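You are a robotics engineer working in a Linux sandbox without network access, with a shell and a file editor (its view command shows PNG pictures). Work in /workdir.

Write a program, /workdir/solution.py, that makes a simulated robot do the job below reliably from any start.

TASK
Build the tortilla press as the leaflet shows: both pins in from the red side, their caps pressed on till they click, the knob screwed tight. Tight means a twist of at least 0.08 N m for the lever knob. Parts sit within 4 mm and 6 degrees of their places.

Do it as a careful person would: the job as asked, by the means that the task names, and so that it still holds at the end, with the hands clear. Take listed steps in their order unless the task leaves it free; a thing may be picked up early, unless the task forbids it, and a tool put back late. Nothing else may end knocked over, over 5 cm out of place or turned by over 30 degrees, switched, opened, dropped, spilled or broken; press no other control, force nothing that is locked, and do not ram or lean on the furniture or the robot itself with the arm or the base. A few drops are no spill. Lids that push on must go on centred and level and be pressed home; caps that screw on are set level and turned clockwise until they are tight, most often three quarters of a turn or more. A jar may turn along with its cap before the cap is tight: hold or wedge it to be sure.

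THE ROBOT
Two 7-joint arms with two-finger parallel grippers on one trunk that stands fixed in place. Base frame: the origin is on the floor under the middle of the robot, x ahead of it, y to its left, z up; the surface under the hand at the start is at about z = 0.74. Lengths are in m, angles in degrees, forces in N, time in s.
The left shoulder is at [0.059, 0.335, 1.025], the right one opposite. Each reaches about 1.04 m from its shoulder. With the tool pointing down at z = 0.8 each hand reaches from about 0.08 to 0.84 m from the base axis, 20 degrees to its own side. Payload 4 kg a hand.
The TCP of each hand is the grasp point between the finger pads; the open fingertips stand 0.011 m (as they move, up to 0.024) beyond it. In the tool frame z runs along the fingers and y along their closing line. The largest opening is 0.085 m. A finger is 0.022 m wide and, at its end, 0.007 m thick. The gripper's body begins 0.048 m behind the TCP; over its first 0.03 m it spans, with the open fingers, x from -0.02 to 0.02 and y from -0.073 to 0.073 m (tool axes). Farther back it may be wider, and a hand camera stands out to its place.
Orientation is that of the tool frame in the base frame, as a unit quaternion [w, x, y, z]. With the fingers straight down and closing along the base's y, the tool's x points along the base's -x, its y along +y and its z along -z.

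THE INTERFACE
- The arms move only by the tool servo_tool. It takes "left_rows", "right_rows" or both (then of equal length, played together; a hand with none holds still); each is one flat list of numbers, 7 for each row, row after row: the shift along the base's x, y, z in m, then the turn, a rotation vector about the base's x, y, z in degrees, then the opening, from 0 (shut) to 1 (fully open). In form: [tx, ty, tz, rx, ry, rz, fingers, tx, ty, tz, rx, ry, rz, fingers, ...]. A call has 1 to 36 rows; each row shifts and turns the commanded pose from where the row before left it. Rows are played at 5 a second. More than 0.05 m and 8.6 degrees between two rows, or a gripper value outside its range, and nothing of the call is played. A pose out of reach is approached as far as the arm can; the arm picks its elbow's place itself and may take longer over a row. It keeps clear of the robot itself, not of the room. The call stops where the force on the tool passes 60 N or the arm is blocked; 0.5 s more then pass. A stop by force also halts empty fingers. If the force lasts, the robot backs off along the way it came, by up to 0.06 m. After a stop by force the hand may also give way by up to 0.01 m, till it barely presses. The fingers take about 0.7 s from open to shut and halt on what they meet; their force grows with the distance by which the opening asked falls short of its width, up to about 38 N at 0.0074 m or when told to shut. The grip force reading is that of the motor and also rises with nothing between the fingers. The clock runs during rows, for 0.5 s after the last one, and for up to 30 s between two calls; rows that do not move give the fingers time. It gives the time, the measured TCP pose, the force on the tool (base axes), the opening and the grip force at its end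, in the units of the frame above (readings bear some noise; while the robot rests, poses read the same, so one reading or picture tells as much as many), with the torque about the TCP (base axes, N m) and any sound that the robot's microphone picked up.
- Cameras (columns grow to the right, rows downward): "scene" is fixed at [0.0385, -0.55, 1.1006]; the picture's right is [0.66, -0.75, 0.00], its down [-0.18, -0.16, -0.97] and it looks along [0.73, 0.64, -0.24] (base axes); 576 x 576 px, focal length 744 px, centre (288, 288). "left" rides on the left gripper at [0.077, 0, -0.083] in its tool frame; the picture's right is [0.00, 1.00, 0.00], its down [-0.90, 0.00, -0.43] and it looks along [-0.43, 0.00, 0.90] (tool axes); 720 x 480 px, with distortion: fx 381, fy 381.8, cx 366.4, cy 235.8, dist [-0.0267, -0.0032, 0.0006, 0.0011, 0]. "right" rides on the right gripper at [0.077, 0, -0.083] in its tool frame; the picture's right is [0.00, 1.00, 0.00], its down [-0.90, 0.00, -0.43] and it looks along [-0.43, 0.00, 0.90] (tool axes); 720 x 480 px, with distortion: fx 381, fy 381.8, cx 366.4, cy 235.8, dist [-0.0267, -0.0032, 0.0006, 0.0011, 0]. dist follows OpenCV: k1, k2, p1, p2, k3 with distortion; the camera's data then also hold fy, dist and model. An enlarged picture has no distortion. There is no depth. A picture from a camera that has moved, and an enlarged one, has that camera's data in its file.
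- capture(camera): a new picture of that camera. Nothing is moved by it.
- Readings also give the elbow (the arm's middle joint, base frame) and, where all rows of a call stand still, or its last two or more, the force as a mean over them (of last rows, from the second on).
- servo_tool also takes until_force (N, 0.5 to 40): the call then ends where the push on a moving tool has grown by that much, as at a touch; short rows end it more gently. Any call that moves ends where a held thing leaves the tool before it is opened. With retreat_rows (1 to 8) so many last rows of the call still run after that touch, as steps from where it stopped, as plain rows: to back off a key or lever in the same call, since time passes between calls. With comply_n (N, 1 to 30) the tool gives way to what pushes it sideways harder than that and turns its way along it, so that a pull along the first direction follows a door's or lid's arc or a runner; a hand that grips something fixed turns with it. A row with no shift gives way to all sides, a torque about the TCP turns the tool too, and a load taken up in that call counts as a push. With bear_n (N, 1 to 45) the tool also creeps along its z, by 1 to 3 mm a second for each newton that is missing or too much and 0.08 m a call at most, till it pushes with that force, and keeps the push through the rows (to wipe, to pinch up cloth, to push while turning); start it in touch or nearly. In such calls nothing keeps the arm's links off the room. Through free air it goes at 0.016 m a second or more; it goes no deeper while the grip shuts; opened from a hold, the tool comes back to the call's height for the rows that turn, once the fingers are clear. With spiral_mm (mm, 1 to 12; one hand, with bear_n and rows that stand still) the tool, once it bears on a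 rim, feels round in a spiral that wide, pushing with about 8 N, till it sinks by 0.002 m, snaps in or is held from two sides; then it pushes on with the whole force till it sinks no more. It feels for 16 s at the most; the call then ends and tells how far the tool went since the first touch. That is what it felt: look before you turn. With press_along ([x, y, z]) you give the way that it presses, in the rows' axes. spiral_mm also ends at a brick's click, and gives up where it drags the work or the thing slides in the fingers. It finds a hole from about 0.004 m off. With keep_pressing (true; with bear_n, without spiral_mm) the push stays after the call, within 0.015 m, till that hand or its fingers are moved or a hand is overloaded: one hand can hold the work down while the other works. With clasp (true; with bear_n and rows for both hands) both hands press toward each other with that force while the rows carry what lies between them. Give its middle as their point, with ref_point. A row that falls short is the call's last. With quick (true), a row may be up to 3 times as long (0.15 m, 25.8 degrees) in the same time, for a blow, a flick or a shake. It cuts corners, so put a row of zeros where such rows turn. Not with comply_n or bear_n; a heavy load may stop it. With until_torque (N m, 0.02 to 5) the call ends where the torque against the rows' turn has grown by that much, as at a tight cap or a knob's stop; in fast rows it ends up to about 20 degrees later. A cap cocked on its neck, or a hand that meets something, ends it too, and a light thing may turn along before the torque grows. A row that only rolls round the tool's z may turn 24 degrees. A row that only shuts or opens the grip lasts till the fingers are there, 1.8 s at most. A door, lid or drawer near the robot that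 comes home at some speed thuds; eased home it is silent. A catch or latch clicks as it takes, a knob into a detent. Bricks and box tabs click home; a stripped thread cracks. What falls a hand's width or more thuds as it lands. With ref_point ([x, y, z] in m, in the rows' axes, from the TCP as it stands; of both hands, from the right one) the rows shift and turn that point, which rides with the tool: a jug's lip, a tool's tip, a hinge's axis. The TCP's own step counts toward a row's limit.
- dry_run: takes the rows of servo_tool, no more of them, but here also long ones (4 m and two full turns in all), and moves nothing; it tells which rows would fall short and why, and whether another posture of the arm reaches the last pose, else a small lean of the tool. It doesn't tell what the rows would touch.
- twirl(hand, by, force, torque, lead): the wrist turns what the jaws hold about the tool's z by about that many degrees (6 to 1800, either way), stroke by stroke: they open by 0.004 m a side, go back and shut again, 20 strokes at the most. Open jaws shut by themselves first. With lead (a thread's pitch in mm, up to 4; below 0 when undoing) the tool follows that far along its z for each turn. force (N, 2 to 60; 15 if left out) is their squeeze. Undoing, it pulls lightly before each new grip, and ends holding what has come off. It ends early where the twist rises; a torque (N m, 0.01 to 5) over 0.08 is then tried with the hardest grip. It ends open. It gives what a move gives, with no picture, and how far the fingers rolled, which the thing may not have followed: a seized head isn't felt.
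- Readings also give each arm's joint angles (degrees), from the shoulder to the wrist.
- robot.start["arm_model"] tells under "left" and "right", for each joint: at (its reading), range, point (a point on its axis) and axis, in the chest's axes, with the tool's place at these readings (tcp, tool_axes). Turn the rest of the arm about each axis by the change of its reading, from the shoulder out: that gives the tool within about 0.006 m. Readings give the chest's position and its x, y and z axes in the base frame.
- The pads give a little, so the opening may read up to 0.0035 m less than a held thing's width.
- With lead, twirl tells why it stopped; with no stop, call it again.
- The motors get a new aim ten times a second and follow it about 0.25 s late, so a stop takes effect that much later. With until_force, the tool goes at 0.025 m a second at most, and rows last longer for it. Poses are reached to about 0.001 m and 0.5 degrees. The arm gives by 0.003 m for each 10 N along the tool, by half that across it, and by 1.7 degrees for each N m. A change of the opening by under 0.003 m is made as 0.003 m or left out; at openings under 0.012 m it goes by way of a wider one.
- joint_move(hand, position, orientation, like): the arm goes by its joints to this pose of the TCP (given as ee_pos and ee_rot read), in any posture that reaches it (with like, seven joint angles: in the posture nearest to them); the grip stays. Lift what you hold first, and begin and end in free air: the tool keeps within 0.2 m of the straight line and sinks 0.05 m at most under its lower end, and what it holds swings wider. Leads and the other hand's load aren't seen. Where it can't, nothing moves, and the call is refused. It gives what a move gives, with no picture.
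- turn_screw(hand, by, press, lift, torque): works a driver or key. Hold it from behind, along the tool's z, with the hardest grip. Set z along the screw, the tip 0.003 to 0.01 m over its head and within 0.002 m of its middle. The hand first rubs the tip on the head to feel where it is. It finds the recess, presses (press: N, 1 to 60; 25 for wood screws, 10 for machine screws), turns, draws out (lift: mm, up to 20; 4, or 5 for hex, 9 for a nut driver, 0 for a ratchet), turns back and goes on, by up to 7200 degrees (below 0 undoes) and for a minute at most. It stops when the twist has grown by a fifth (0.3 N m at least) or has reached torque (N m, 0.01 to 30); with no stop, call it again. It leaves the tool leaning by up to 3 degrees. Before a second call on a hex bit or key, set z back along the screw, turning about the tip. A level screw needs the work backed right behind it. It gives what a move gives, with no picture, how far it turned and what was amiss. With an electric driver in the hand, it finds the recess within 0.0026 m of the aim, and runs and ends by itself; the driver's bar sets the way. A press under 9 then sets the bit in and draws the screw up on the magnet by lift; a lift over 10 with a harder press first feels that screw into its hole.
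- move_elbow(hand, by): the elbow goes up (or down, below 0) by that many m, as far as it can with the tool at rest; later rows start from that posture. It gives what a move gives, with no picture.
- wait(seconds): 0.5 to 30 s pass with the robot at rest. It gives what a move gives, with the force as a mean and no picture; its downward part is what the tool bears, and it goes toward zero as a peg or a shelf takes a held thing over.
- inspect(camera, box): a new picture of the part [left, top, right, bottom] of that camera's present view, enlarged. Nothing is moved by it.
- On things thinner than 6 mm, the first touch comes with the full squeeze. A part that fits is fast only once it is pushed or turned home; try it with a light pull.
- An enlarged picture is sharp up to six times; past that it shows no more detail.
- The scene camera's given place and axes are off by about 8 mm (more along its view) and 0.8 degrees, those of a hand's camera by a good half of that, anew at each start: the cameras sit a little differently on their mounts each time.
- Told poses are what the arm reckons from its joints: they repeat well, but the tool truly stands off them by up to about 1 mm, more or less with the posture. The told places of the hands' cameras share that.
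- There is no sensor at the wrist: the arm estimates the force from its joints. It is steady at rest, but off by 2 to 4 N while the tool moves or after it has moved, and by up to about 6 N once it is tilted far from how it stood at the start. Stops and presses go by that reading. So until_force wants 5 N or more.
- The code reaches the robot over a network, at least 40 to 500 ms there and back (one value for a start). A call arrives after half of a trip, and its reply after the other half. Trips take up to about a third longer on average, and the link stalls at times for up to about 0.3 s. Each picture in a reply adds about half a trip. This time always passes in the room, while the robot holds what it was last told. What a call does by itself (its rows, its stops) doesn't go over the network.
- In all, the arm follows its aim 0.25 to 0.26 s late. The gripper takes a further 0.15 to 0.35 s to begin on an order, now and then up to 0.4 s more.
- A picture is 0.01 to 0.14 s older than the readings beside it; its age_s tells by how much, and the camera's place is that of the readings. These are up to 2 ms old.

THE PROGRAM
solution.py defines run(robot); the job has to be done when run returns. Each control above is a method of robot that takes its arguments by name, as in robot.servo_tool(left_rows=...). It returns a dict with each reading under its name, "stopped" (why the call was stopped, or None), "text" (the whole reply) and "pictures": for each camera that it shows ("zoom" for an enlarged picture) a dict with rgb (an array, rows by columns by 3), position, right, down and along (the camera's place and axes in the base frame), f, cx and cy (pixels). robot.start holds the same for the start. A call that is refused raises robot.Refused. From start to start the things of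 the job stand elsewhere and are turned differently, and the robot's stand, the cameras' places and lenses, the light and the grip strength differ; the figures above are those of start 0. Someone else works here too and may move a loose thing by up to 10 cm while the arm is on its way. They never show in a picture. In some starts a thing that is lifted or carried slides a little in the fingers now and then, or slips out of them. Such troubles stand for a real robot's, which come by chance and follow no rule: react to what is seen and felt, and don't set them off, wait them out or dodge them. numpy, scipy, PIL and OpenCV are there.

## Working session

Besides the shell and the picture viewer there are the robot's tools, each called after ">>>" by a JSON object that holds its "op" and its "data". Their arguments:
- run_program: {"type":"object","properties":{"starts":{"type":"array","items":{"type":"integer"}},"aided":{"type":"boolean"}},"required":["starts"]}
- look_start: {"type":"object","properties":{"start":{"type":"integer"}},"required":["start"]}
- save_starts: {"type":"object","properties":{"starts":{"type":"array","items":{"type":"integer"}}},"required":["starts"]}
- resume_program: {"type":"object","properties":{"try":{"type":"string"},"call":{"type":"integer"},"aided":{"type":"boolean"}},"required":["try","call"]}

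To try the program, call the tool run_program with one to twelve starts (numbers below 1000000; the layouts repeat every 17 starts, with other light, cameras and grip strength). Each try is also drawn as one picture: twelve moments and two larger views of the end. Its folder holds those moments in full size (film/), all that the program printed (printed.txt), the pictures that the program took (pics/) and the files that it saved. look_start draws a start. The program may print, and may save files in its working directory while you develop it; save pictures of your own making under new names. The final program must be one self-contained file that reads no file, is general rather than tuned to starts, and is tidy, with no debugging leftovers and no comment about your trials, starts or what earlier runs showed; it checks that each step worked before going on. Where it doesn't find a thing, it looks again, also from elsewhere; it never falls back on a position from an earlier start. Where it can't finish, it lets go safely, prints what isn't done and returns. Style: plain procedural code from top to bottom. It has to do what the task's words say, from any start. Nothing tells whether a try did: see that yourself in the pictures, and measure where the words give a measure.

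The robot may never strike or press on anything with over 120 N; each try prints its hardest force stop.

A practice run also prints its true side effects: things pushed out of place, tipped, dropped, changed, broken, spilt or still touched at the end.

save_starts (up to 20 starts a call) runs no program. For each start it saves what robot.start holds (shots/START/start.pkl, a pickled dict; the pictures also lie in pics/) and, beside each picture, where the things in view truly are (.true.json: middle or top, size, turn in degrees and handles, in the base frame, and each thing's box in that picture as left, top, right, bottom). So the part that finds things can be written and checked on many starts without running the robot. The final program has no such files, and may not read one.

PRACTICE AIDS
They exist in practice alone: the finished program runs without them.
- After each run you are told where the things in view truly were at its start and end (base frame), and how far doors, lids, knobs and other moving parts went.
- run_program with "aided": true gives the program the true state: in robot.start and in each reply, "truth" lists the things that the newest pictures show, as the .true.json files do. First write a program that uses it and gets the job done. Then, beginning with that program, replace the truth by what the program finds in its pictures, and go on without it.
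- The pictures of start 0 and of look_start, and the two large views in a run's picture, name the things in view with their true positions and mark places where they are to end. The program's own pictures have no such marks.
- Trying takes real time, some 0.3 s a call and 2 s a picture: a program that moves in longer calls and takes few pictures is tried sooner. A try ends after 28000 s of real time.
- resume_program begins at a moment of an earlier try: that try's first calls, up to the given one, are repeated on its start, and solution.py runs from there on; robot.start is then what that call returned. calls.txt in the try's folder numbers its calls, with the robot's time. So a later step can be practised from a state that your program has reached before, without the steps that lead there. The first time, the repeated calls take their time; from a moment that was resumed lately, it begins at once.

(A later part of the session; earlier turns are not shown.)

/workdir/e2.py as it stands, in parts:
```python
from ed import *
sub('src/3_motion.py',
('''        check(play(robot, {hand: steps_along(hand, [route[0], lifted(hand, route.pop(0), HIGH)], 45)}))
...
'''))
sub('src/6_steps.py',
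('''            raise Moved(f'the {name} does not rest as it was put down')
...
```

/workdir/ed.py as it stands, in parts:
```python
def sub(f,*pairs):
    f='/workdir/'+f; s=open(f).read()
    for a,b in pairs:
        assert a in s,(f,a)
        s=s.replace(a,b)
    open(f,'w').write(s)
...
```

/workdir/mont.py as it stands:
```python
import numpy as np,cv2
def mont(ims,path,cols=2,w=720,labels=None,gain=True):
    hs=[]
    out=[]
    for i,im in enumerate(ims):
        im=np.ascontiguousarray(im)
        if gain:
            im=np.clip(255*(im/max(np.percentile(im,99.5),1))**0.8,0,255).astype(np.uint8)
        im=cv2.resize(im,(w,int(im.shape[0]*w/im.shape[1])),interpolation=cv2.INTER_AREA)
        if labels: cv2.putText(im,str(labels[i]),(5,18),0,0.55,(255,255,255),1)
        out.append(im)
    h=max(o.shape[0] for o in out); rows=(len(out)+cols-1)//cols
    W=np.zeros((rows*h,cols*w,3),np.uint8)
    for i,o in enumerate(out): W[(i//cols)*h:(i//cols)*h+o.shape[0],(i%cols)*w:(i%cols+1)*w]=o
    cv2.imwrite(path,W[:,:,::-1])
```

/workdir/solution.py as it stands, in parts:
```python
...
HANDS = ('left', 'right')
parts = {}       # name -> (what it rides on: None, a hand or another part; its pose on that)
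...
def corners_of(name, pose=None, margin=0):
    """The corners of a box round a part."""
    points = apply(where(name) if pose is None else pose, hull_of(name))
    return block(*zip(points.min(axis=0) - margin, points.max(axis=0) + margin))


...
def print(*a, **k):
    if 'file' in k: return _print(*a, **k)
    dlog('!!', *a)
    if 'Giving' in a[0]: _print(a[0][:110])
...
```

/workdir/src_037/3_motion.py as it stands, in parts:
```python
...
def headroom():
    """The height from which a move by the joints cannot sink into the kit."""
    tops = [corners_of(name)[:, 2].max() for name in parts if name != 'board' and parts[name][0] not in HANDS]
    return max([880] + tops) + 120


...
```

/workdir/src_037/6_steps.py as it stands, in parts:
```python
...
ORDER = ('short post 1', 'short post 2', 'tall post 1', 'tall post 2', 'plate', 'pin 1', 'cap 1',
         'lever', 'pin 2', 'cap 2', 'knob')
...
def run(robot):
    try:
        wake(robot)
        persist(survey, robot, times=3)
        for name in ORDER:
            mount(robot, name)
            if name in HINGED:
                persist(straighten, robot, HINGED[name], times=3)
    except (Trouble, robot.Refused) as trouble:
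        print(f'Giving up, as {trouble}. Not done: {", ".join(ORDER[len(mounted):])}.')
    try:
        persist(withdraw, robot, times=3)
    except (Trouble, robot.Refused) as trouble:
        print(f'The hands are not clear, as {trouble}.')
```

View /workdir/runs/037_start56/film.png

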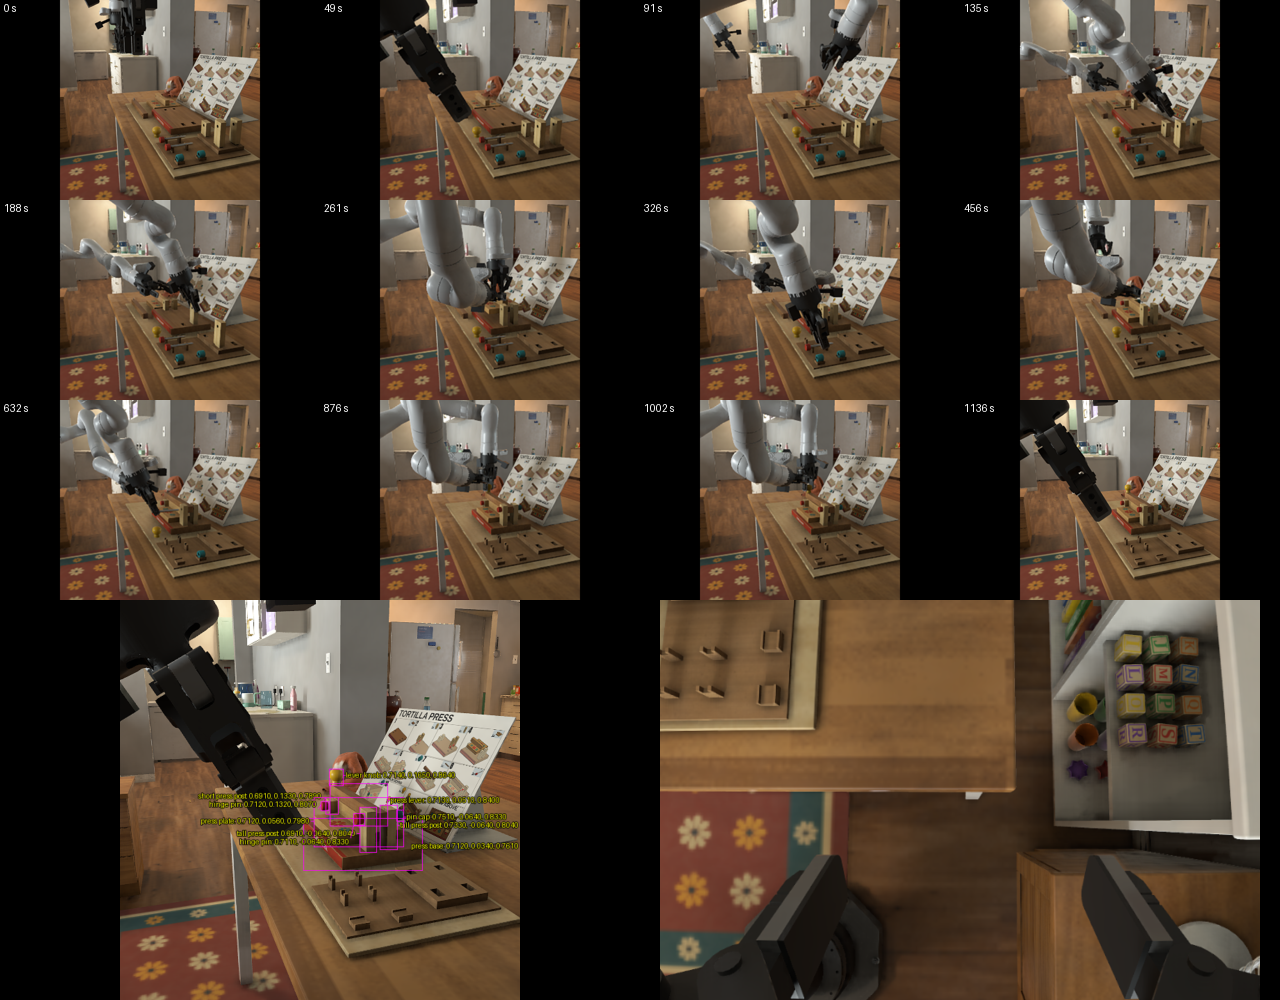

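```bash
cd /workdir && grep -il "crack" runs/037_*/dev.txt; grep -ih "thud" runs/037_*/dev.txt | cut -c1-200; python - <<'E'
from ed import *
sub('src/3_motion.py',
('''    tops = [corners_of(name)[:, 2].max() for name in parts if name != 'board' and parts[name][0] not in HANDS]
    return max([880] + tops) + 120
''','''    resting = [name for name in parts if name != 'board' and parts[name][0] not in HANDS]
    return max([1000] + [corners_of(name)[:, 2].max() + 120 for name in resting])
'''))
sub('src/6_steps.py',
('''        print(f'Giving up, as {trouble}. Not done: {", ".join(ORDER[len(mounted):])}.')
''','''        undone = ', '.join(ORDER[len(mounted):]) or 'setting the lever straight'
        print(f'Giving up, as {trouble}. Not done: {undone}.')
'''))
E
sh build.sh && wc -l solution.py && awk 'length>120{print FNR}' solution.py; python -m pyflakes solution.py 2>&1 | head; grep -n "open(\|pickle\|truth\|dlog\|RESUME\|DROPS\|print(" solution.py; grep -n "#" solution.py | grep -v "# ----" | cut -c1-170
python - <<'E'
import ast,re
s=open('/workdir/solution.py').read(); t=ast.parse(s)
names=[n.name for n in t.body if isinstance(n,(ast.FunctionDef,ast.ClassDef))]
for n in t.body:
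    if isinstance(n,ast.Assign):
        for x in n.targets: names+=[y.id for y in ast.walk(x) if isinstance(y,ast.Name)]
print('unused:',[n for n in names if len(re.findall(r'\b'+n+r'\b',s))<2], 'twice:',{n for n in names if names.count(n)>1})
E
```

```text
1786 solution.py
python3.13: No module named pyflakes
1698:            print(f'Trying again, as {trouble}.')
1730:            print(f'Starting afresh, as {trouble}.')
1763:        print(f'The {name} stays askew.')
1782:        print(f'Giving up, as {trouble}. Not done: {undone}.')
1786:        print(f'The hands are not clear, as {trouble}.')
234:BOARD = 748     # the height of the board's top
235:STUD = 114.5    # from the lever's middle to its stud
243:# The seats of the holder, and the places of the parts on the base (the knob's is on the lever).
258:# How much a part may shift and turn in its seat or place, in its own axes.
265:# The ways in which a part comes to rest on a flat top.
305:parts = {}       # name -> (what it rides on: None, a hand or another part; its pose on that)
306:readings = {}    # the robot's newest readings
307:openings = {}    # hand -> the opening last asked of it
308:aims = {}        # hand -> the pose last asked of it
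309:cameras = {}     # hand -> its camera's lens and told place on the tool
310:mounts = {}      # hand -> how its camera truly sits, against that told place
311:arms = {}        # hand -> the pivot, the axis and the reading of its first six joints at the start
312:zeros = {}       # hand -> by how much those joints truly stand off their readings
313:fastened = []    # the parts that have been felt or heard to go home
314:mounted = []     # and those that have then been seen in their places
315:barred = []      # hands with tool poses that have not served for the part in question
948:EASY = [0, 45, 0, 85, 0, 10, 0]     # joint angles with the elbow up and the wrist in the middle of its range
998:SURE = 0.62                             # the agreement from which a part counts as seen
999:FLAT = [5, 5, 0.4, 0.1, 0.1, 3]         # how far a part that stands on the board may be off
1000:LOOSE = [6, 6, 6, 8, 8, 8]              # and one that has fallen
1255:# Where a part can be pinched, the usual spot first: the spot, along which of its axes, and the width there.
1268:# The usual grip: the hand, its tilt and how far the fingertips pass the spot; last, by how much
1269:# the tilt may differ in a grip that is to set the part.
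1275:# The way that a part comes from, in the base's axes; how far out it first meets the press, and where it first halts.
1280:# Flat tops on which a part can be set down to take it another way.
1282:SLACK, TIGHT = 12, 6    # by how much the fingers open round a part, and where there is little room
1428:    widest = size + (0.35 if kind(name) == 'cap' else 1.4)    # a cap's cradle is hardly wider than the cap
1489:# From which sides the other hand watches, the best first.
1560:    # After a miss the aim is shifted a little, to one side and then to the other.
1606:        # The arms give under the load, so each step also leads both hands back to their lines.
1689:HINGED = {'cap 1': 'plate', 'knob': 'lever'}    # after which step a hinged part is straightened
unused: ['run'] twice: set()
```

```bash
cd /workdir && cp solution.py final_038.py && cp -r src src_038
```

```text
(no output)
```

>>> {"op": "run_program", "data": {"starts": [67,68,69,70,71,72,73,74,75,76,77,78]}}

```text
start 67: the program ran to its end; ended at 1209 s after 576 calls; force stops 0; side effects: none; picture: runs/038_start67/film.png
truly, at the start (base frame, m): press base middle [0.719, 0.059, 0.761], turned -92.0 degrees; short press post middle [0.783, -0.143, 0.785], turned -92.0 degrees; short press post middle [0.728, -0.141, 0.785], turned -92.0 degrees; tall press post middle [0.78, -0.223, 0.8], turned -92.0 degrees; tall press post middle [0.725, -0.221, 0.8], turned -92.0 degrees; press plate middle [0.741, 0.315, 0.772], turned -92.0 degrees; press lever middle [0.605, 0.274, 0.766], turned -92.0 degrees; hinge pin middle [0.613, -0.129, 0.77], turned -92.0 degrees; hinge pin middle [0.612, -0.184, 0.77], turned -92.0 degrees; pin cap middle [0.648, -0.25, 0.768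], turned -92.0 degrees; pin cap middle [0.583, -0.248, 0.768], turned -92.0 degrees; lever knob middle [0.585, -0.052, 0.766], turned -92.0 degrees; parts holder middle [0.681, -0.19, 0.76], turned -92.0 degrees; press kit board middle [0.689, 0.06, 0.744], turned -92.0 degrees
truly, at the end (base frame, m): press base middle [0.719, 0.059, 0.761], turned -92.0 degrees; short press post middle [0.743, 0.156, 0.789], turned -92.0 degrees; short press post middle [0.701, 0.157, 0.789], turned -92.0 degrees; tall press post middle [0.737, -0.04, 0.804], turned -92.0 degrees; tall press post middle [0.695, -0.038, 0.804], turned -92.0 degrees; press plate middle [0.719, 0.08, 0.798], turned -92.0 degrees; press lever middle [0.721, 0.075, 0.84], turned -92.0 degrees; hinge pin middle [0.721, 0.156, 0.807], turned -92.0 degrees; hinge pin middle [0.716, -0.039, 0.833], turned -93.0 degrees; pin cap middle [0.756, -0.041, 0.833], turned -93.0 degrees; pin cap middle [0.761, 0.155, 0.807], turned -92.0 degrees; lever knob middle [0.725, 0.19, 0.864], turned -81.0 degrees
Starting afresh, as the plate slipped out of the left hand.
Starting afresh, as the plate slipped out of the left hand.

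start 68: the program ran to its end; ended at 953 s after 457 calls; force stops 0; side effects: none; picture: runs/038_start68/film.png
truly, at the start (base frame, m): press base middle [0.712, 0.07, 0.761], turned -89.0 degrees; short press post middle [0.785, -0.129, 0.785], turned -89.0 degrees; short press post middle [0.73, -0.13, 0.785], turned -89.0 degrees; tall press post middle [0.786, -0.209, 0.8], turned -89.0 degrees; tall press post middle [0.731, -0.21, 0.8], turned -89.0 degrees; press plate middle [0.724, 0.327, 0.772], turned -89.0 degrees; press lever middle [0.59, 0.28, 0.766], turned -89.0 degrees; hinge pin middle [0.615, -0.122, 0.77], turned -89.0 degrees; hinge pin middle [0.616, -0.177, 0.77], turned -89.0 degrees; pin cap middle [0.656, -0.242, 0.768], turned -89.0 degrees; pin cap middle [0.591, -0.242, 0.768], turned -89.0 degrees; lever knob middle [0.584, -0.047, 0.766], turned -89.0 degrees; press kit board middle [0.682, 0.07, 0.744], turned -89.0 degrees; parts holder middle [0.686, -0.18, 0.76], turned -89.0 degrees
truly, at the end (base frame, m): press base middle [0.712, 0.07, 0.761], turned -89.0 degrees; short press post middle [0.732, 0.168, 0.789], turned -89.0 degrees; short press post middle [0.69, 0.168, 0.789], turned -89.0 degrees; tall press post middle [0.735, -0.028, 0.804], turned -89.0 degrees; tall press post middle [0.693, -0.029, 0.804], turned -89.0 degrees; press plate middle [0.712, 0.091, 0.798], turned -90.0 degrees; press lever middle [0.713, 0.086, 0.84], turned -89.0 degrees; hinge pin middle [0.71, 0.168, 0.807], turned -90.0 degrees; hinge pin middle [0.714, -0.028, 0.833], turned -89.0 degrees; pin cap middle [0.754, -0.027, 0.833], turned -89.0 degrees; pin cap middle [0.75, 0.168, 0.807], turned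 -90.0 degrees; lever knob middle [0.712, 0.201, 0.864], turned -89.0 degrees

start 69: the program ran to its end; ended at 969 s after 446 calls; force stops 0; side effects: none; picture: runs/038_start69/film.png
truly, at the start (base frame, m): press base middle [0.71, 0.07, 0.761], turned -90.0 degrees; short press post middle [0.78, -0.13, 0.785], turned -90.0 degrees; short press post middle [0.725, -0.13, 0.785], turned -90.0 degrees; tall press post middle [0.78, -0.21, 0.8], turned -90.0 degrees; tall press post middle [0.725, -0.21, 0.8], turned -90.0 degrees; press plate middle [0.725, 0.326, 0.772], turned -90.0 degrees; press lever middle [0.59, 0.282, 0.766], turned -90.0 degrees; hinge pin middle [0.61, -0.121, 0.77], turned -90.0 degrees; hinge pin middle [0.61, -0.176, 0.77], turned -90.0 degrees; pin cap middle [0.649, -0.241, 0.768], turned -90.0 degrees; pin cap middle [0.584, -0.241, 0.768], turned -90.0 degrees; lever knob middle [0.58, -0.045, 0.766], turned -90.0 degrees; parts holder middle [0.68, -0.18, 0.76], turned -90.0 degrees; press kit board middle [0.68, 0.07, 0.744], turned -90.0 degrees
truly, at the end (base frame, m): press base middle [0.71, 0.07, 0.761], turned -90.0 degrees; short press post middle [0.731, 0.168, 0.789], turned -90.0 degrees; short press post middle [0.689, 0.168, 0.789], turned -90.0 degrees; tall press post middle [0.732, -0.028, 0.804], turned -90.0 degrees; tall press post middle [0.689, -0.028, 0.804], turned -90.0 degrees; press plate middle [0.711, 0.092, 0.798], turned -90.0 degrees; press lever middle [0.712, 0.087, 0.84], turned -90.0 degrees; hinge pin middle [0.709, 0.168, 0.807], turned -91.0 degrees; hinge pin middle [0.71, -0.027, 0.833], turned -90.0 degrees; pin cap middle [0.75, -0.028, 0.834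], turned -90.0 degrees; pin cap middle [0.749, 0.168, 0.807], turned -91.0 degrees; lever knob middle [0.712, 0.202, 0.864], turned -92.0 degrees

start 70: the program ran to its end; ended at 964 s after 462 calls; force stops 0; side effects: none; picture: runs/038_start70/film.png
truly, at the start (base frame, m): press base middle [0.71, 0.07, 0.761], turned -90.0 degrees; short press post middle [0.78, -0.13, 0.785], turned -90.0 degrees; short press post middle [0.725, -0.13, 0.785], turned -90.0 degrees; tall press post middle [0.78, -0.21, 0.8], turned -90.0 degrees; tall press post middle [0.725, -0.21, 0.8], turned -90.0 degrees; press plate middle [0.725, 0.326, 0.772], turned -90.0 degrees; press lever middle [0.59, 0.282, 0.766], turned -90.0 degrees; hinge pin middle [0.61, -0.121, 0.77], turned -90.0 degrees; hinge pin middle [0.61, -0.176, 0.77], turned -90.0 degrees; pin cap middle [0.649, -0.241, 0.768], turned -90.0 degrees; pin cap middle [0.584, -0.241, 0.768], turned -90.0 degrees; lever knob middle [0.58, -0.045, 0.766], turned -90.0 degrees; press kit board middle [0.68, 0.07, 0.744], turned -90.0 degrees; parts holder middle [0.68, -0.18, 0.76], turned -90.0 degrees
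truly, at the end (base frame, m): press base middle [0.71, 0.07, 0.761], turned -90.0 degrees; short press post middle [0.731, 0.168, 0.789], turned -90.0 degrees; short press post middle [0.689, 0.168, 0.789], turned -90.0 degrees; tall press post middle [0.731, -0.028, 0.804], turned -90.0 degrees; tall press post middle [0.689, -0.028, 0.804], turned -90.0 degrees; press plate middle [0.71, 0.091, 0.798], turned -90.0 degrees; press lever middle [0.71, 0.086, 0.84], turned -90.0 degrees; hinge pin middle [0.709, 0.168, 0.807], turned -90.0 degrees; hinge pin middle [0.709, -0.028, 0.833], turned -90.0 degrees; pin cap middle [0.749, -0.028, 0.833], turned -90.0 degrees; pin cap middle [0.749, 0.167, 0.807], turned -90.0 degrees; lever knob middle [0.71, 0.201, 0.864], turned -90.0 degrees

start 71: the program ran to its end; ended at 945 s after 451 calls; force stops 0; side effects: none; picture: runs/038_start71/film.png
truly, at the start (base frame, m): press base middle [0.708, 0.062, 0.761], turned -90.0 degrees; short press post middle [0.779, -0.138, 0.785], turned -90.0 degrees; short press post middle [0.724, -0.138, 0.785], turned -90.0 degrees; tall press post middle [0.779, -0.218, 0.8], turned -90.0 degrees; tall press post middle [0.724, -0.218, 0.8], turned -90.0 degrees; press plate middle [0.723, 0.318, 0.772], turned -90.0 degrees; press lever middle [0.588, 0.273, 0.766], turned -90.0 degrees; hinge pin middle [0.609, -0.129, 0.77], turned -90.0 degrees; hinge pin middle [0.609, -0.184, 0.77], turned -90.0 degrees; pin cap middle [0.648, -0.249, 0.768], turned -90.0 degrees; pin cap middle [0.583, -0.249, 0.768], turned -90.0 degrees; lever knob middle [0.578, -0.054, 0.766], turned -90.0 degrees; press kit board middle [0.678, 0.062, 0.744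], turned -90.0 degrees; parts holder middle [0.679, -0.188, 0.76], turned -90.0 degrees
truly, at the end (base frame, m): press base middle [0.708, 0.062, 0.761], turned -90.0 degrees; short press post middle [0.729, 0.16, 0.789], turned -90.0 degrees; short press post middle [0.687, 0.159, 0.789], turned -90.0 degrees; tall press post middle [0.73, -0.036, 0.804], turned -90.0 degrees; tall press post middle [0.688, -0.037, 0.804], turned -90.0 degrees; press plate middle [0.707, 0.083, 0.798], turned -90.0 degrees; press lever middle [0.709, 0.078, 0.84], turned -90.0 degrees; hinge pin middle [0.707, 0.159, 0.807], turned -91.0 degrees; hinge pin middle [0.708, -0.037, 0.833], turned -90.0 degrees; pin cap middle [0.748, -0.037, 0.833], turned -90.0 degrees; pin cap middle [0.747, 0.159, 0.807], turned -91.0 degrees; lever knob middle [0.71, 0.193, 0.864], turned -79.0 degrees

start 72: the program ran to its end; ended at 1254 s after 498 calls; force stops 0; side effects: tp cap0 on the floor; picture: runs/038_start72/film.png
truly, at the start (base frame, m): press base middle [0.71, 0.07, 0.761], turned -90.0 degrees; short press post middle [0.78, -0.13, 0.785], turned -90.0 degrees; short press post middle [0.725, -0.13, 0.785], turned -90.0 degrees; tall press post middle [0.78, -0.21, 0.8], turned -90.0 degrees; tall press post middle [0.725, -0.21, 0.8], turned -90.0 degrees; press plate middle [0.725, 0.326, 0.772], turned -90.0 degrees; press lever middle [0.59, 0.282, 0.766], turned -90.0 degrees; hinge pin middle [0.61, -0.121, 0.77], turned -90.0 degrees; hinge pin middle [0.61, -0.176, 0.77], turned -90.0 degrees; pin cap middle [0.649, -0.241, 0.768], turned -90.0 degrees; pin cap middle [0.584, -0.241, 0.768], turned -90.0 degrees; lever knob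 middle [0.58, -0.045, 0.766], turned -90.0 degrees; parts holder middle [0.68, -0.18, 0.76], turned -90.0 degrees; press kit board middle [0.68, 0.07, 0.744], turned -90.0 degrees
truly, at the end (base frame, m): press base middle [0.71, 0.07, 0.761], turned -90.0 degrees; short press post middle [0.689, 0.168, 0.789], turned -90.0 degrees; tall press post middle [0.733, -0.028, 0.804], turned -90.0 degrees; tall press post middle [0.689, -0.028, 0.804], turned -90.0 degrees; press plate middle [0.71, 0.091, 0.798], turned -90.0 degrees; press lever middle [0.712, 0.087, 0.84], turned -89.0 degrees; hinge pin middle [0.709, 0.168, 0.807], turned -91.0 degrees; hinge pin middle [0.71, -0.028, 0.834], turned -91.0 degrees; pin cap middle [0.185, -0.225, 0.01], turned 0.0 degrees; pin cap middle [0.749, 0.167, 0.807], turned -91.0 degrees; lever knob middle [0.58, -0.045, 0.766], turned -90.0 degrees
Starting afresh, as the cap 2 slipped out of the right hand.
Trying again, as the cap 2 is not found again.
Giving up, as the cap 2 is not found again. Not done: cap 2, knob.

start 73: the program ran to its end; ended at 1167 s after 456 calls; force stops 0; side effects: none; picture: runs/038_start73/film.png
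truly, at the start (base frame, m): press base middle [0.712, 0.034, 0.761], turned -90.0 degrees; short press post middle [0.782, -0.166, 0.785], turned -90.0 degrees; short press post middle [0.727, -0.166, 0.785], turned -90.0 degrees; tall press post middle [0.782, -0.246, 0.8], turned -90.0 degrees; tall press post middle [0.727, -0.246, 0.8], turned -90.0 degrees; press plate middle [0.727, 0.291, 0.772], turned -90.0 degrees; press lever middle [0.592, 0.246, 0.766], turned -90.0 degrees; hinge pin middle [0.613, -0.157, 0.77], turned -90.0 degrees; hinge pin middle [0.613, -0.212, 0.77], turned -90.0 degrees; pin cap middle [0.651, -0.277, 0.768], turned -90.0 degrees; pin cap middle [0.586, -0.277, 0.768], turned -90.0 degrees; lever knob middle [0.582, -0.081, 0.766], turned -90.0 degrees; parts holder middle [0.682, -0.216, 0.76], turned -90.0 degrees
truly, at the end (base frame, m): press base middle [0.712, 0.034, 0.761], turned -90.0 degrees; short press post middle [0.732, 0.133, 0.789], turned -90.0 degrees; short press post middle [0.691, 0.133, 0.789], turned -90.0 degrees; tall press post middle [0.733, -0.064, 0.804], turned -91.0 degrees; tall press post middle [0.691, -0.064, 0.804], turned -90.0 degrees; press plate middle [0.712, 0.056, 0.798], turned -90.0 degrees; press lever middle [0.712, 0.051, 0.84], turned -90.0 degrees; hinge pin middle [0.711, 0.132, 0.807], turned -91.0 degrees; hinge pin middle [0.712, -0.063, 0.833], turned -90.0 degrees; pin cap middle [0.752, -0.064, 0.833], turned -90.0 degrees; pin cap middle [0.751, 0.132, 0.807], turned -91.0 degrees; lever knob middle [0.712, 0.165, 0.864], turned -79.0 degrees

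start 74: the program ran to its end; ended at 985 s after 457 calls; force stops 0; side effects: none; picture: runs/038_start74/film.png
truly, at the start (base frame, m): press base middle [0.71, 0.07, 0.761], turned -90.0 degrees; short press post middle [0.78, -0.13, 0.785], turned -90.0 degrees; short press post middle [0.725, -0.13, 0.785], turned -90.0 degrees; tall press post middle [0.78, -0.21, 0.8], turned -90.0 degrees; tall press post middle [0.725, -0.21, 0.8], turned -90.0 degrees; press plate middle [0.725, 0.326, 0.772], turned -90.0 degrees; press lever middle [0.59, 0.282, 0.766], turned -90.0 degrees; hinge pin middle [0.61, -0.121, 0.77], turned -90.0 degrees; hinge pin middle [0.61, -0.176, 0.77], turned -90.0 degrees; pin cap middle [0.649, -0.241, 0.768], turned -90.0 degrees; pin cap middle [0.584, -0.241, 0.768], turned -90.0 degrees; lever knob middle [0.58, -0.045, 0.766], turned -90.0 degrees; press kit board middle [0.68, 0.07, 0.744], turned -90.0 degrees; parts holder middle [0.68, -0.18, 0.76], turned -90.0 degrees
truly, at the end (base frame, m): press base middle [0.71, 0.07, 0.761], turned -90.0 degrees; short press post middle [0.731, 0.168, 0.789], turned -90.0 degrees; short press post middle [0.689, 0.168, 0.789], turned -90.0 degrees; tall press post middle [0.731, -0.028, 0.804], turned -91.0 degrees; tall press post middle [0.689, -0.028, 0.804], turned -90.0 degrees; press plate middle [0.71, 0.091, 0.798], turned -90.0 degrees; press lever middle [0.709, 0.087, 0.84], turned -90.0 degrees; hinge pin middle [0.709, 0.168, 0.807], turned -91.0 degrees; hinge pin middle [0.71, -0.028, 0.833], turned -90.0 degrees; pin cap middle [0.75, -0.028, 0.833], turned -90.0 degrees; pin cap middle [0.749, 0.167, 0.807], turned -91.0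 degrees; lever knob middle [0.71, 0.201, 0.864], turned -79.0 degrees

start 75: the program ran to its end; ended at 1101 s after 402 calls; force stops 0; side effects: none; picture: runs/038_start75/film.png
truly, at the start (base frame, m): press base middle [0.71, 0.07, 0.761], turned -90.0 degrees; short press post middle [0.78, -0.13, 0.785], turned -90.0 degrees; short press post middle [0.725, -0.13, 0.785], turned -90.0 degrees; tall press post middle [0.78, -0.21, 0.8], turned -90.0 degrees; tall press post middle [0.725, -0.21, 0.8], turned -90.0 degrees; press plate middle [0.725, 0.326, 0.772], turned -90.0 degrees; press lever middle [0.59, 0.282, 0.766], turned -90.0 degrees; hinge pin middle [0.61, -0.121, 0.77], turned -90.0 degrees; hinge pin middle [0.61, -0.176, 0.77], turned -90.0 degrees; pin cap middle [0.649, -0.241, 0.768], turned -90.0 degrees; pin cap middle [0.584, -0.241, 0.768], turned -90.0 degrees; lever knob middle [0.58, -0.045, 0.766], turned -90.0 degrees; press kit board middle [0.68, 0.07, 0.744], turned -90.0 degrees; parts holder middle [0.68, -0.18, 0.76], turned -90.0 degrees
truly, at the end (base frame, m): press base middle [0.71, 0.07, 0.761], turned -90.0 degrees; short press post middle [0.731, 0.168, 0.789], turned -90.0 degrees; short press post middle [0.689, 0.168, 0.789], turned -90.0 degrees; tall press post middle [0.731, -0.028, 0.804], turned -89.0 degrees; tall press post middle [0.689, -0.028, 0.804], turned -90.0 degrees; press plate middle [0.71, 0.092, 0.798], turned -90.0 degrees; press lever middle [0.59, 0.282, 0.766], turned -90.0 degrees; hinge pin middle [0.708, 0.168, 0.807], turned -90.0 degrees; hinge pin middle [0.61, -0.176, 0.77], turned -90.0 degrees; pin cap middle [0.649, -0.241, 0.768],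 turned -90.0 degrees; pin cap middle [0.851, -0.002, 0.749], turned 1.0 degrees; lever knob middle [0.58, -0.045, 0.766], turned -90.0 degrees
Starting afresh, as the cap 1 slipped out of the right hand.
Trying again, as the cap 1 is not found again.
Giving up, as the cap 1 is not found again. Not done: cap 1, lever, pin 2, cap 2, knob.

start 76: the program ran to its end; ended at 1025 s after 452 calls; force stops 0; side effects: none; picture: runs/038_start76/film.png
truly, at the start (base frame, m): press base middle [0.711, 0.047, 0.761], turned -90.0 degrees; short press post middle [0.781, -0.153, 0.785], turned -90.0 degrees; short press post middle [0.726, -0.153, 0.785], turned -90.0 degrees; tall press post middle [0.782, -0.233, 0.8], turned -90.0 degrees; tall press post middle [0.727, -0.233, 0.8], turned -90.0 degrees; press plate middle [0.726, 0.304, 0.772], turned -90.0 degrees; press lever middle [0.591, 0.259, 0.766], turned -90.0 degrees; hinge pin middle [0.612, -0.144, 0.77], turned -90.0 degrees; hinge pin middle [0.612, -0.199, 0.77], turned -90.0 degrees; pin cap middle [0.651, -0.264, 0.768], turned -90.0 degrees; pin cap middle [0.586, -0.264, 0.768], turned -90.0 degrees; lever knob middle [0.581, -0.068, 0.766], turned -90.0 degrees; parts holder middle [0.682, -0.203, 0.76], turned -90.0 degrees; press kit board middle [0.681, 0.047, 0.744], turned -90.0 degrees
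truly, at the end (base frame, m): press base middle [0.711, 0.047, 0.761], turned -90.0 degrees; short press post middle [0.733, 0.145, 0.789], turned -90.0 degrees; short press post middle [0.691, 0.145, 0.789], turned -90.0 degrees; tall press post middle [0.733, -0.051, 0.804], turned -90.0 degrees; tall press post middle [0.691, -0.051, 0.804], turned -90.0 degrees; press plate middle [0.712, 0.068, 0.798], turned -90.0 degrees; press lever middle [0.712, 0.063, 0.84], turned -90.0 degrees; hinge pin middle [0.711, 0.144, 0.807], turned -90.0 degrees; hinge pin middle [0.711, -0.051, 0.833], turned -90.0 degrees; pin cap middle [0.751, -0.051, 0.833], turned -90.0 degrees; pin cap middle [0.751, 0.144, 0.807], turned -90.0 degrees; lever knob middle [0.713, 0.178, 0.864], turned -78.0 degrees

start 77: the program ran to its end; ended at 1243 s after 539 calls; force stops 0; side effects: none; picture: runs/038_start77/film.png
truly, at the start (base frame, m): press base middle [0.71, 0.07, 0.761], turned -90.0 degrees; short press post middle [0.78, -0.13, 0.785], turned -90.0 degrees; short press post middle [0.725, -0.13, 0.785], turned -90.0 degrees; tall press post middle [0.78, -0.21, 0.8], turned -90.0 degrees; tall press post middle [0.725, -0.21, 0.8], turned -90.0 degrees; press plate middle [0.725, 0.326, 0.772], turned -90.0 degrees; press lever middle [0.59, 0.282, 0.766], turned -90.0 degrees; hinge pin middle [0.61, -0.121, 0.77], turned -90.0 degrees; hinge pin middle [0.61, -0.176, 0.77], turned -90.0 degrees; pin cap middle [0.649, -0.241, 0.768], turned -90.0 degrees; pin cap middle [0.584, -0.241, 0.768], turned -90.0 degrees; lever knob middle [0.58, -0.045, 0.766], turned -90.0 degrees; press kit board middle [0.68, 0.07, 0.744], turned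 -90.0 degrees; parts holder middle [0.68, -0.18, 0.76], turned -90.0 degrees
truly, at the end (base frame, m): press base middle [0.71, 0.07, 0.761], turned -90.0 degrees; short press post middle [0.731, 0.168, 0.789], turned -90.0 degrees; short press post middle [0.689, 0.168, 0.789], turned -90.0 degrees; tall press post middle [0.731, -0.028, 0.804], turned -90.0 degrees; tall press post middle [0.689, -0.028, 0.804], turned -90.0 degrees; press plate middle [0.71, 0.091, 0.798], turned -90.0 degrees; press lever middle [0.711, 0.086, 0.84], turned -90.0 degrees; hinge pin middle [0.71, 0.168, 0.807], turned -90.0 degrees; hinge pin middle [0.71, -0.028, 0.833], turned -90.0 degrees; pin cap middle [0.75, -0.028, 0.833], turned -90.0 degrees; pin cap middle [0.75, 0.168, 0.807], turned -90.0 degrees; lever knob middle [0.711, 0.201, 0.864], turned -90.0 degrees
Starting afresh, as the right hand cannot reach its place.
Trying again, as the right hand cannot reach its place.

start 78: the program ran to its end; ended at 1148 s after 494 calls; force stops 0; side effects: none; picture: runs/038_start78/film.png
truly, at the start (base frame, m): press base middle [0.713, 0.054, 0.761], turned -91.0 degrees; short press post middle [0.781, -0.147, 0.785], turned -91.0 degrees; short press post middle [0.726, -0.146, 0.785], turned -91.0 degrees; tall press post middle [0.78, -0.227, 0.8], turned -91.0 degrees; tall press post middle [0.725, -0.226, 0.8], turned -91.0 degrees; press plate middle [0.73, 0.31, 0.772], turned -91.0 degrees; press lever middle [0.595, 0.267, 0.766], turned -91.0 degrees; hinge pin middle [0.612, -0.136, 0.77], turned -91.0 degrees; hinge pin middle [0.611, -0.191, 0.77], turned -91.0 degrees; pin cap middle [0.649, -0.256, 0.768], turned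 -91.0 degrees; pin cap middle [0.584, -0.256, 0.768], turned -91.0 degrees; lever knob middle [0.582, -0.06, 0.766], turned -91.0 degrees; parts holder middle [0.681, -0.196, 0.76], turned -91.0 degrees; press kit board middle [0.683, 0.054, 0.744], turned -91.0 degrees
truly, at the end (base frame, m): press base middle [0.713, 0.054, 0.761], turned -91.0 degrees; short press post middle [0.735, 0.151, 0.789], turned -91.0 degrees; short press post middle [0.693, 0.152, 0.789], turned -91.0 degrees; tall press post middle [0.733, -0.045, 0.804], turned -91.0 degrees; tall press post middle [0.691, -0.044, 0.804], turned -91.0 degrees; press plate middle [0.715, 0.075, 0.798], turned -91.0 degrees; press lever middle [0.714, 0.069, 0.84], turned -91.0 degrees; hinge pin middle [0.714, 0.152, 0.807], turned -91.0 degrees; hinge pin middle [0.712, -0.045, 0.833], turned -91.0 degrees; pin cap middle [0.752, -0.045, 0.833], turned -91.0 degrees; pin cap middle [0.754, 0.151, 0.807], turned -91.0 degrees; lever knob middle [0.715, 0.184, 0.864], turned -91.0 degrees
```

```bash
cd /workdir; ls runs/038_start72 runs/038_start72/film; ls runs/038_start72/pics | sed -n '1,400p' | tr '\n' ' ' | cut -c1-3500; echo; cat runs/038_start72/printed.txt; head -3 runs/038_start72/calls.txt
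```

```text
runs/038_start72:
calls.txt
film
film.png
pics
printed.txt
solution.py

runs/038_start72/film:
00_0s.png
01_48s.png
02_92s.png
03_137s.png
04_194s.png
05_270s.png
06_338s.png
07_474s.png
08_683s.png
09_958s.png
10_1075s.png
11_1254s.png
000_left.json 000_left.png 000_right.json 000_right.png 000_scene.json 000_scene.png 004_left.json 004_left.png 005_right.json 005_right.png 012_left.json 012_left.png 017_left.json 017_left.png 022_left.json 022_left.png 031_right.json 031_right.png 036_right.json 036_right.png 041_right.json 041_right.png 047_zoom.json 047_zoom.png 051_right.json 051_right.png 061_left.json 061_left.png 062_zoom.json 062_zoom.png 063_zoom.json 063_zoom.png 065_zoom.json 065_zoom.png 066_zoom.json 066_zoom.png 072_zoom.json 072_zoom.png 073_zoom.json 073_zoom.png 076_zoom.json 076_zoom.png 079_right.json 079_right.png 087_left.json 087_left.png 088_zoom.json 088_zoom.png 089_zoom.json 089_zoom.png 091_zoom.json 091_zoom.png 092_zoom.json 092_zoom.png 098_zoom.json 098_zoom.png 099_zoom.json 099_zoom.png 104_zoom.json 104_zoom.png 107_right.json 107_right.png 113_left.json 113_left.png 114_zoom.json 114_zoom.png 115_zoom.json 115_zoom.png 117_zoom.json 117_zoom.png 118_zoom.json 118_zoom.png 124_zoom.json 124_zoom.png 125_zoom.json 125_zoom.png 127_zoom.json 127_zoom.png 131_right.json 131_right.png 136_left.json 136_left.png 137_zoom.json 137_zoom.png 139_zoom.json 139_zoom.png 141_zoom.json 141_zoom.png 142_zoom.json 142_zoom.png 147_zoom.json 147_zoom.png 148_zoom.json 148_zoom.png 153_left.json 153_left.png 157_left.json 157_left.png 166_right.json 166_right.png 167_left.json 167_left.png 168_right.json 168_right.png 170_left.json 170_left.png 171_right.json 171_right.png 180_left.json 180_left.png 181_right.json 181_right.png 186_zoom.json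 186_zoom.png 189_right.json 189_right.png 197_left.json 197_left.png 198_zoom.json 198_zoom.png 199_zoom.json 199_zoom.png 202_zoom.json 202_zoom.png 203_zoom.json 203_zoom.png 206_zoom.json 206_zoom.png 208_zoom.json 208_zoom.png 210_zoom.json 210_zoom.png 212_zoom.json 212_zoom.png 215_zoom.json 215_zoom.png 216_zoom.json 216_zoom.png 219_zoom.json 219_zoom.png 222_right.json 222_right.png 231_left.json 231_left.png 232_zoom.json 232_zoom.png 233_zoom.json 233_zoom.png 235_zoom.json 235_zoom.png 236_zoom.json 236_zoom.png 265_zoom.json 265_zoom.png 266_zoom.json 266_zoom.png 274_zoom.json 274_zoom.png 279_left.json 279_left.png 286_right.json 286_right.png 291_left.json 291_left.png 294_left.json 294_left.png 300_right.json 300_right.png 301_left.json 301_left.png 302_right.json 302_right.png 304_left.json 304_left.png 305_zoom.json 305_zoom.png 312_left.json 312_left.png 313_zoom.json 313_zoom.png 317_zoom.json 317_zoom.png 320_right.json 320_right.png 329_left.json 329_left.png 330_zoom.json 330_zoom.png 331_zoom.json 331_zoom.png 333_zoom.json 333_zoom.png 334_zoom.json 334_zoom.png 337_zoom.json 337_zoom.png 339_zoom.json 339_zoom.png 341_zoom.json 341_zoom.png 344_zoom.json 344_zoom.png 347_zoom.json 347_zoom.png 348_zoom.json 348_zoom.png 350_zoom.json 350_zoom.png 353_right.json 353_right.png 365_right.json 365_right.png 369_right.json 369_right.png 376_left.json 376_left.png 381_left.json 381_left.png 385_left.json 385_left.png 392_right.json 392_right.png 398_zoom.json 398_zoom.png 402_zoom.json 402_zoom.png 410_zoom.json 410_zoom.png 416_left.json 416_left.png 420_left.json 420_left.png 427_right.json 427_right.png 432_right.json 432_right.png 436_right.json 436_right.png 443_left.json 443_left.png 451_right.json 451_right.png 455_right.json 455_right.png 462_left.json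 462_left.png 467_left.json 467_left.png 471_left.json 471_left.png 478_right.json 478_right.png 484_zoom.json 484_zoom.png 488_zoom.js

Starting afresh, as the cap 2 slipped out of the right hand.
Trying again, as the cap 2 is not found again.
Giving up, as the cap 2 is not found again. Not done: cap 2, knob.
1 3.3 s servo_tool
2 6.5 s servo_tool
3 6.8 s capture
```

```bash
cd /workdir && ls runs/038_start75/pics | grep png | tr '\n' ' ' | cut -c1-2500; echo; cat runs/038_start75/pics/$(ls runs/038_start75/pics | grep json | sed -n 20p) | cut -c1-600; grep -h "cap . slipped" runs/*/dev.txt | sort | uniq -c; grep -l "cap . slipped" runs/*/dev.txt | while read f; do echo $f $(grep -c INJECT $f); done
```

```text
000_left.png 000_right.png 000_scene.png 004_left.png 005_right.png 012_left.png 017_left.png 022_left.png 031_right.png 036_right.png 041_right.png 047_zoom.png 051_right.png 060_left.png 061_zoom.png 062_zoom.png 064_zoom.png 065_zoom.png 072_zoom.png 073_zoom.png 076_zoom.png 079_right.png 085_left.png 086_zoom.png 088_zoom.png 090_zoom.png 091_zoom.png 097_zoom.png 098_zoom.png 103_zoom.png 106_right.png 112_left.png 113_zoom.png 114_zoom.png 116_zoom.png 117_zoom.png 123_zoom.png 124_zoom.png 126_zoom.png 130_right.png 135_left.png 136_zoom.png 137_zoom.png 140_zoom.png 141_zoom.png 146_zoom.png 147_zoom.png 152_left.png 155_left.png 165_right.png 166_left.png 167_right.png 169_left.png 170_right.png 179_left.png 180_right.png 184_right.png 188_right.png 196_left.png 197_zoom.png 198_zoom.png 200_zoom.png 201_zoom.png 204_zoom.png 206_zoom.png 208_zoom.png 211_zoom.png 214_zoom.png 215_zoom.png 217_zoom.png 220_right.png 234_left.png 238_left.png 243_left.png 247_zoom.png 252_zoom.png 259_zoom.png 265_zoom.png 269_zoom.png 277_zoom.png 283_left.png 287_left.png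 295_right.png 301_left.png 305_left.png 313_right.png 318_right.png 322_right.png 330_left.png 338_left.png 342_left.png 346_left.png 351_zoom.png 355_zoom.png 362_zoom.png 368_zoom.png 372_zoom.png 379_zoom.png 385_left.png 389_left.png 396_right.png 402_left.png 406_left.png 413_right.png 419_zoom.png 423_zoom.png 430_zoom.png 435_right.png 439_right.png 446_left.png 

{"position": [0.625, 0.3475, 0.9477], "right": [-0.8634, -0.5045, 0.0022], "down": [-0.3368, 0.5733, -0.747], "along": [0.3756, -0.6457, -0.6649], "f": 813.2, "cx": 374.5, "cy": 306.6, "age_s": 0.043}
      1 !! Starting afresh, as the cap 1 slipped out of the right hand.
      3 !! Starting afresh, as the cap 2 slipped out of the right hand.
      1 <run_path>.Moved: the cap 1 slipped out of the right hand
runs/021_start6/dev.txt 2
runs/023_start19/dev.txt 0
runs/023_start21/dev.txt 0
runs/025_start39/dev.txt 0
```

```bash
cd /workdir && sed -n 349,366p runs/038_start72/calls.txt | tr '\n' ';'; echo; sed -n 216,235p runs/038_start75/calls.txt | tr '\n' ';'; echo; for r in 023_start19 023_start21 025_start39; do echo == $r; grep -B7 -A3 "cap . slipped" runs/$r/dev.txt | cut -c1-230; grep "confirm\|Giving" runs/$r/dev.txt | cut -c1-140 | tail -4; done; python - <<'E'
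from mont import mont
import cv2
fs=['072/350_zoom','072/353_right','075/217_zoom','075/220_right','075/234_left','075/238_left','075/243_left','075/283_left','075/287_left']
ims=[cv2.imread('runs/038_start'+f[1:3]+'/pics/'+f[4:]+'.png')[...,::-1] for f in fs]
mont(ims,'pics/m0.png',cols=3,w=560,gain=False,labels=fs)
E
```

```text
349 683.2 s capture;350 691.1 s servo_tool;351 695.9 s joint_move;352 697.4 s servo_tool;353 702.1 s servo_tool;354 702.4 s inspect;355 704.0 s servo_tool;356 711.4 s joint_move;357 713.2 s servo_tool;358 713.5 s inspect;359 715.3 s servo_tool;360 719.4 s joint_move;361 721.0 s servo_tool;362 722.4 s servo_tool;363 727.4 s joint_move;364 729.4 s servo_tool;365 729.7 s inspect;366 757.5 s servo_tool;
216 411.4 s servo_tool;217 411.7 s inspect;218 413.4 s servo_tool;219 417.3 s joint_move;220 418.9 s servo_tool;221 420.3 s servo_tool;222 425.9 s joint_move;223 428.0 s servo_tool;224 428.2 s inspect;225 452.8 s servo_tool;226 458.1 s joint_move;227 459.7 s servo_tool;228 463.9 s servo_tool;229 464.2 s inspect;230 465.7 s servo_tool;231 474.3 s joint_move;232 476.1 s servo_tool;233 476.3 s inspect;234 478.1 s servo_tool;235 482.0 s joint_move;
== 023_start19
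    feel left 0.7
  [299] capture right
    settle holder 0.9 at [680.5, -180.7, 747.8, -0.0, 0.0, -0.0]
    settle cap 2 0.84 at [640.0, -241.2, 767.3, 0.1, 90.1, -0.1]
  [300] 501s r [650.6, -241.1, 788.5] F[1.7, 0.2, 2.6] w20.1
  [301] 502s r [650.5, -241.7, 812.5] F[2.2, -1.3, 1.7] w20.1
  [302] 504s r [650.5, -241.6, 872.5] F[-1.8, -1.2, 3.7] w0.0 q[12, 36, 2, 93, 5, 31, -14] stopped in row 4 (right hand): the held thing left the tool; the commanded pose is now the measured one
!! Starting afresh, as the cap 2 slipped out of the right hand.
  [303] 505s l [588.5, 101.1, 910.5] F[-1.1, -1.0, -0.9] w85.2
  [304] 506s r [650.5, -241.3, 902.5] F[1.8, -0.8, 1.6] w0.0
  [305] 507s l [588.5, 100.4, 1000.6] F[-1.9, -0.6, -2.2] w85.2
    confirm cap 2 True at [602.9, -194.8, 762.3, 13.4, 89.3, -13.4] zaxis [ 0.96 -0.29 -0.  ]
    confirm cap 2 True at [585.3, 86.3, 756.1, 2.4, 90.0, -2.4] zaxis [ 1.   -0.05 -0.  ]
== 023_start21
  [344] capture right
    settle holder 0.85 at [680.7, -179.5, 748.0, -0.0, 0.0, -0.0]
    settle holder 0.84 at [680.7, -179.5, 748.0, -0.0, 0.0, -0.0]
    settle cap 2 0.88 at [640.4, -240.1, 767.8, -0.1, 90.2, 0.1]
  [345] 550s r [651.0, -240.3, 787.9] F[1.1, -1.5, 0.5] w20.0
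  [346] 551s r [651.0, -240.1, 811.8] F[0.2, -1.1, -1.3] w20.0
  [347] 554s r [708.4, -145.6, 884.6] F[-0.6, -1.2, 2.7] w0.0 q[21, 45, 4, 73, 4, 43, -21] stopped in row 11 (right hand): the held thing left the tool; the commanded pose is now the measured one
!! Starting afresh, as the cap 2 slipped out of the right hand.
  [348] 555s l [589.9, 100.3, 913.9] F[0.8, -1.2, -1.0] w85.1
  [349] 556s r [708.5, -145.3, 914.3] F[-0.4, 0.3, 0.2] w0.0
  [350] 557s l [589.9, 100.6, 1000.7] F[0.5, -1.2, -0.4] w85.1
    confirm plate True at [726.6, 310.7, 747.9, 0.1, 0.6, 0.3] zaxis [ 0.01 -0.    1.  ]
    confirm cap 2 True at [655.0, -169.9, 767.5, 175.6, 39.5, -0.0] zaxis [ 0. -0. -1.]
== 025_start39
  [392] 827s r [653.6, -276.0, 787.8] F[1.4, -0.8, -1.4] w31.7
    feel left 0.8
  [393] capture right
    settle holder 0.92 at [682.8, -215.7, 748.0, -0.0, 0.0, 0.1]
    settle cap 2 0.91 at [642.4, -276.3, 767.8, 0.1, 90.1, -0.1]
  [394] 829s r [653.5, -276.2, 788.3] F[1.0, -0.8, -1.3] w20.0
  [395] 831s r [653.4, -276.6, 813.2] F[1.2, -0.2, -1.5] w0.0 stopped in row 4 (right hand): the held thing left the tool; the commanded pose is now the measured one
!! Starting afresh, as the cap 2 slipped out of the right hand.
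  [396] 832s l [591.0, 67.8, 910.5] F[4.5, -1.3, -0.3] w85.3
  [397] 833s r [653.3, -277.0, 844.0] F[0.0, 1.2, -3.9] w0.0
  [398] 835s l [591.5, 68.3, 1000.1] F[4.1, -3.0, 1.2] w85.3
    confirm pin 1 True at [584.5, -104.6, 757.7, -4.8, 95.2, -13.8] zaxis [ 0.99 -0.11 -0.09]
    confirm cap 2 True at [631.8, -275.5, 761.3, 113.6, -24.1, -114.3] zaxis [-1.   -0.    0.01]
    confirm cap 2 True at [590.4, 45.5, 756.6, -35.1, 85.0, 35.1] zaxis [ 0.71  0.71 -0.  ]
```

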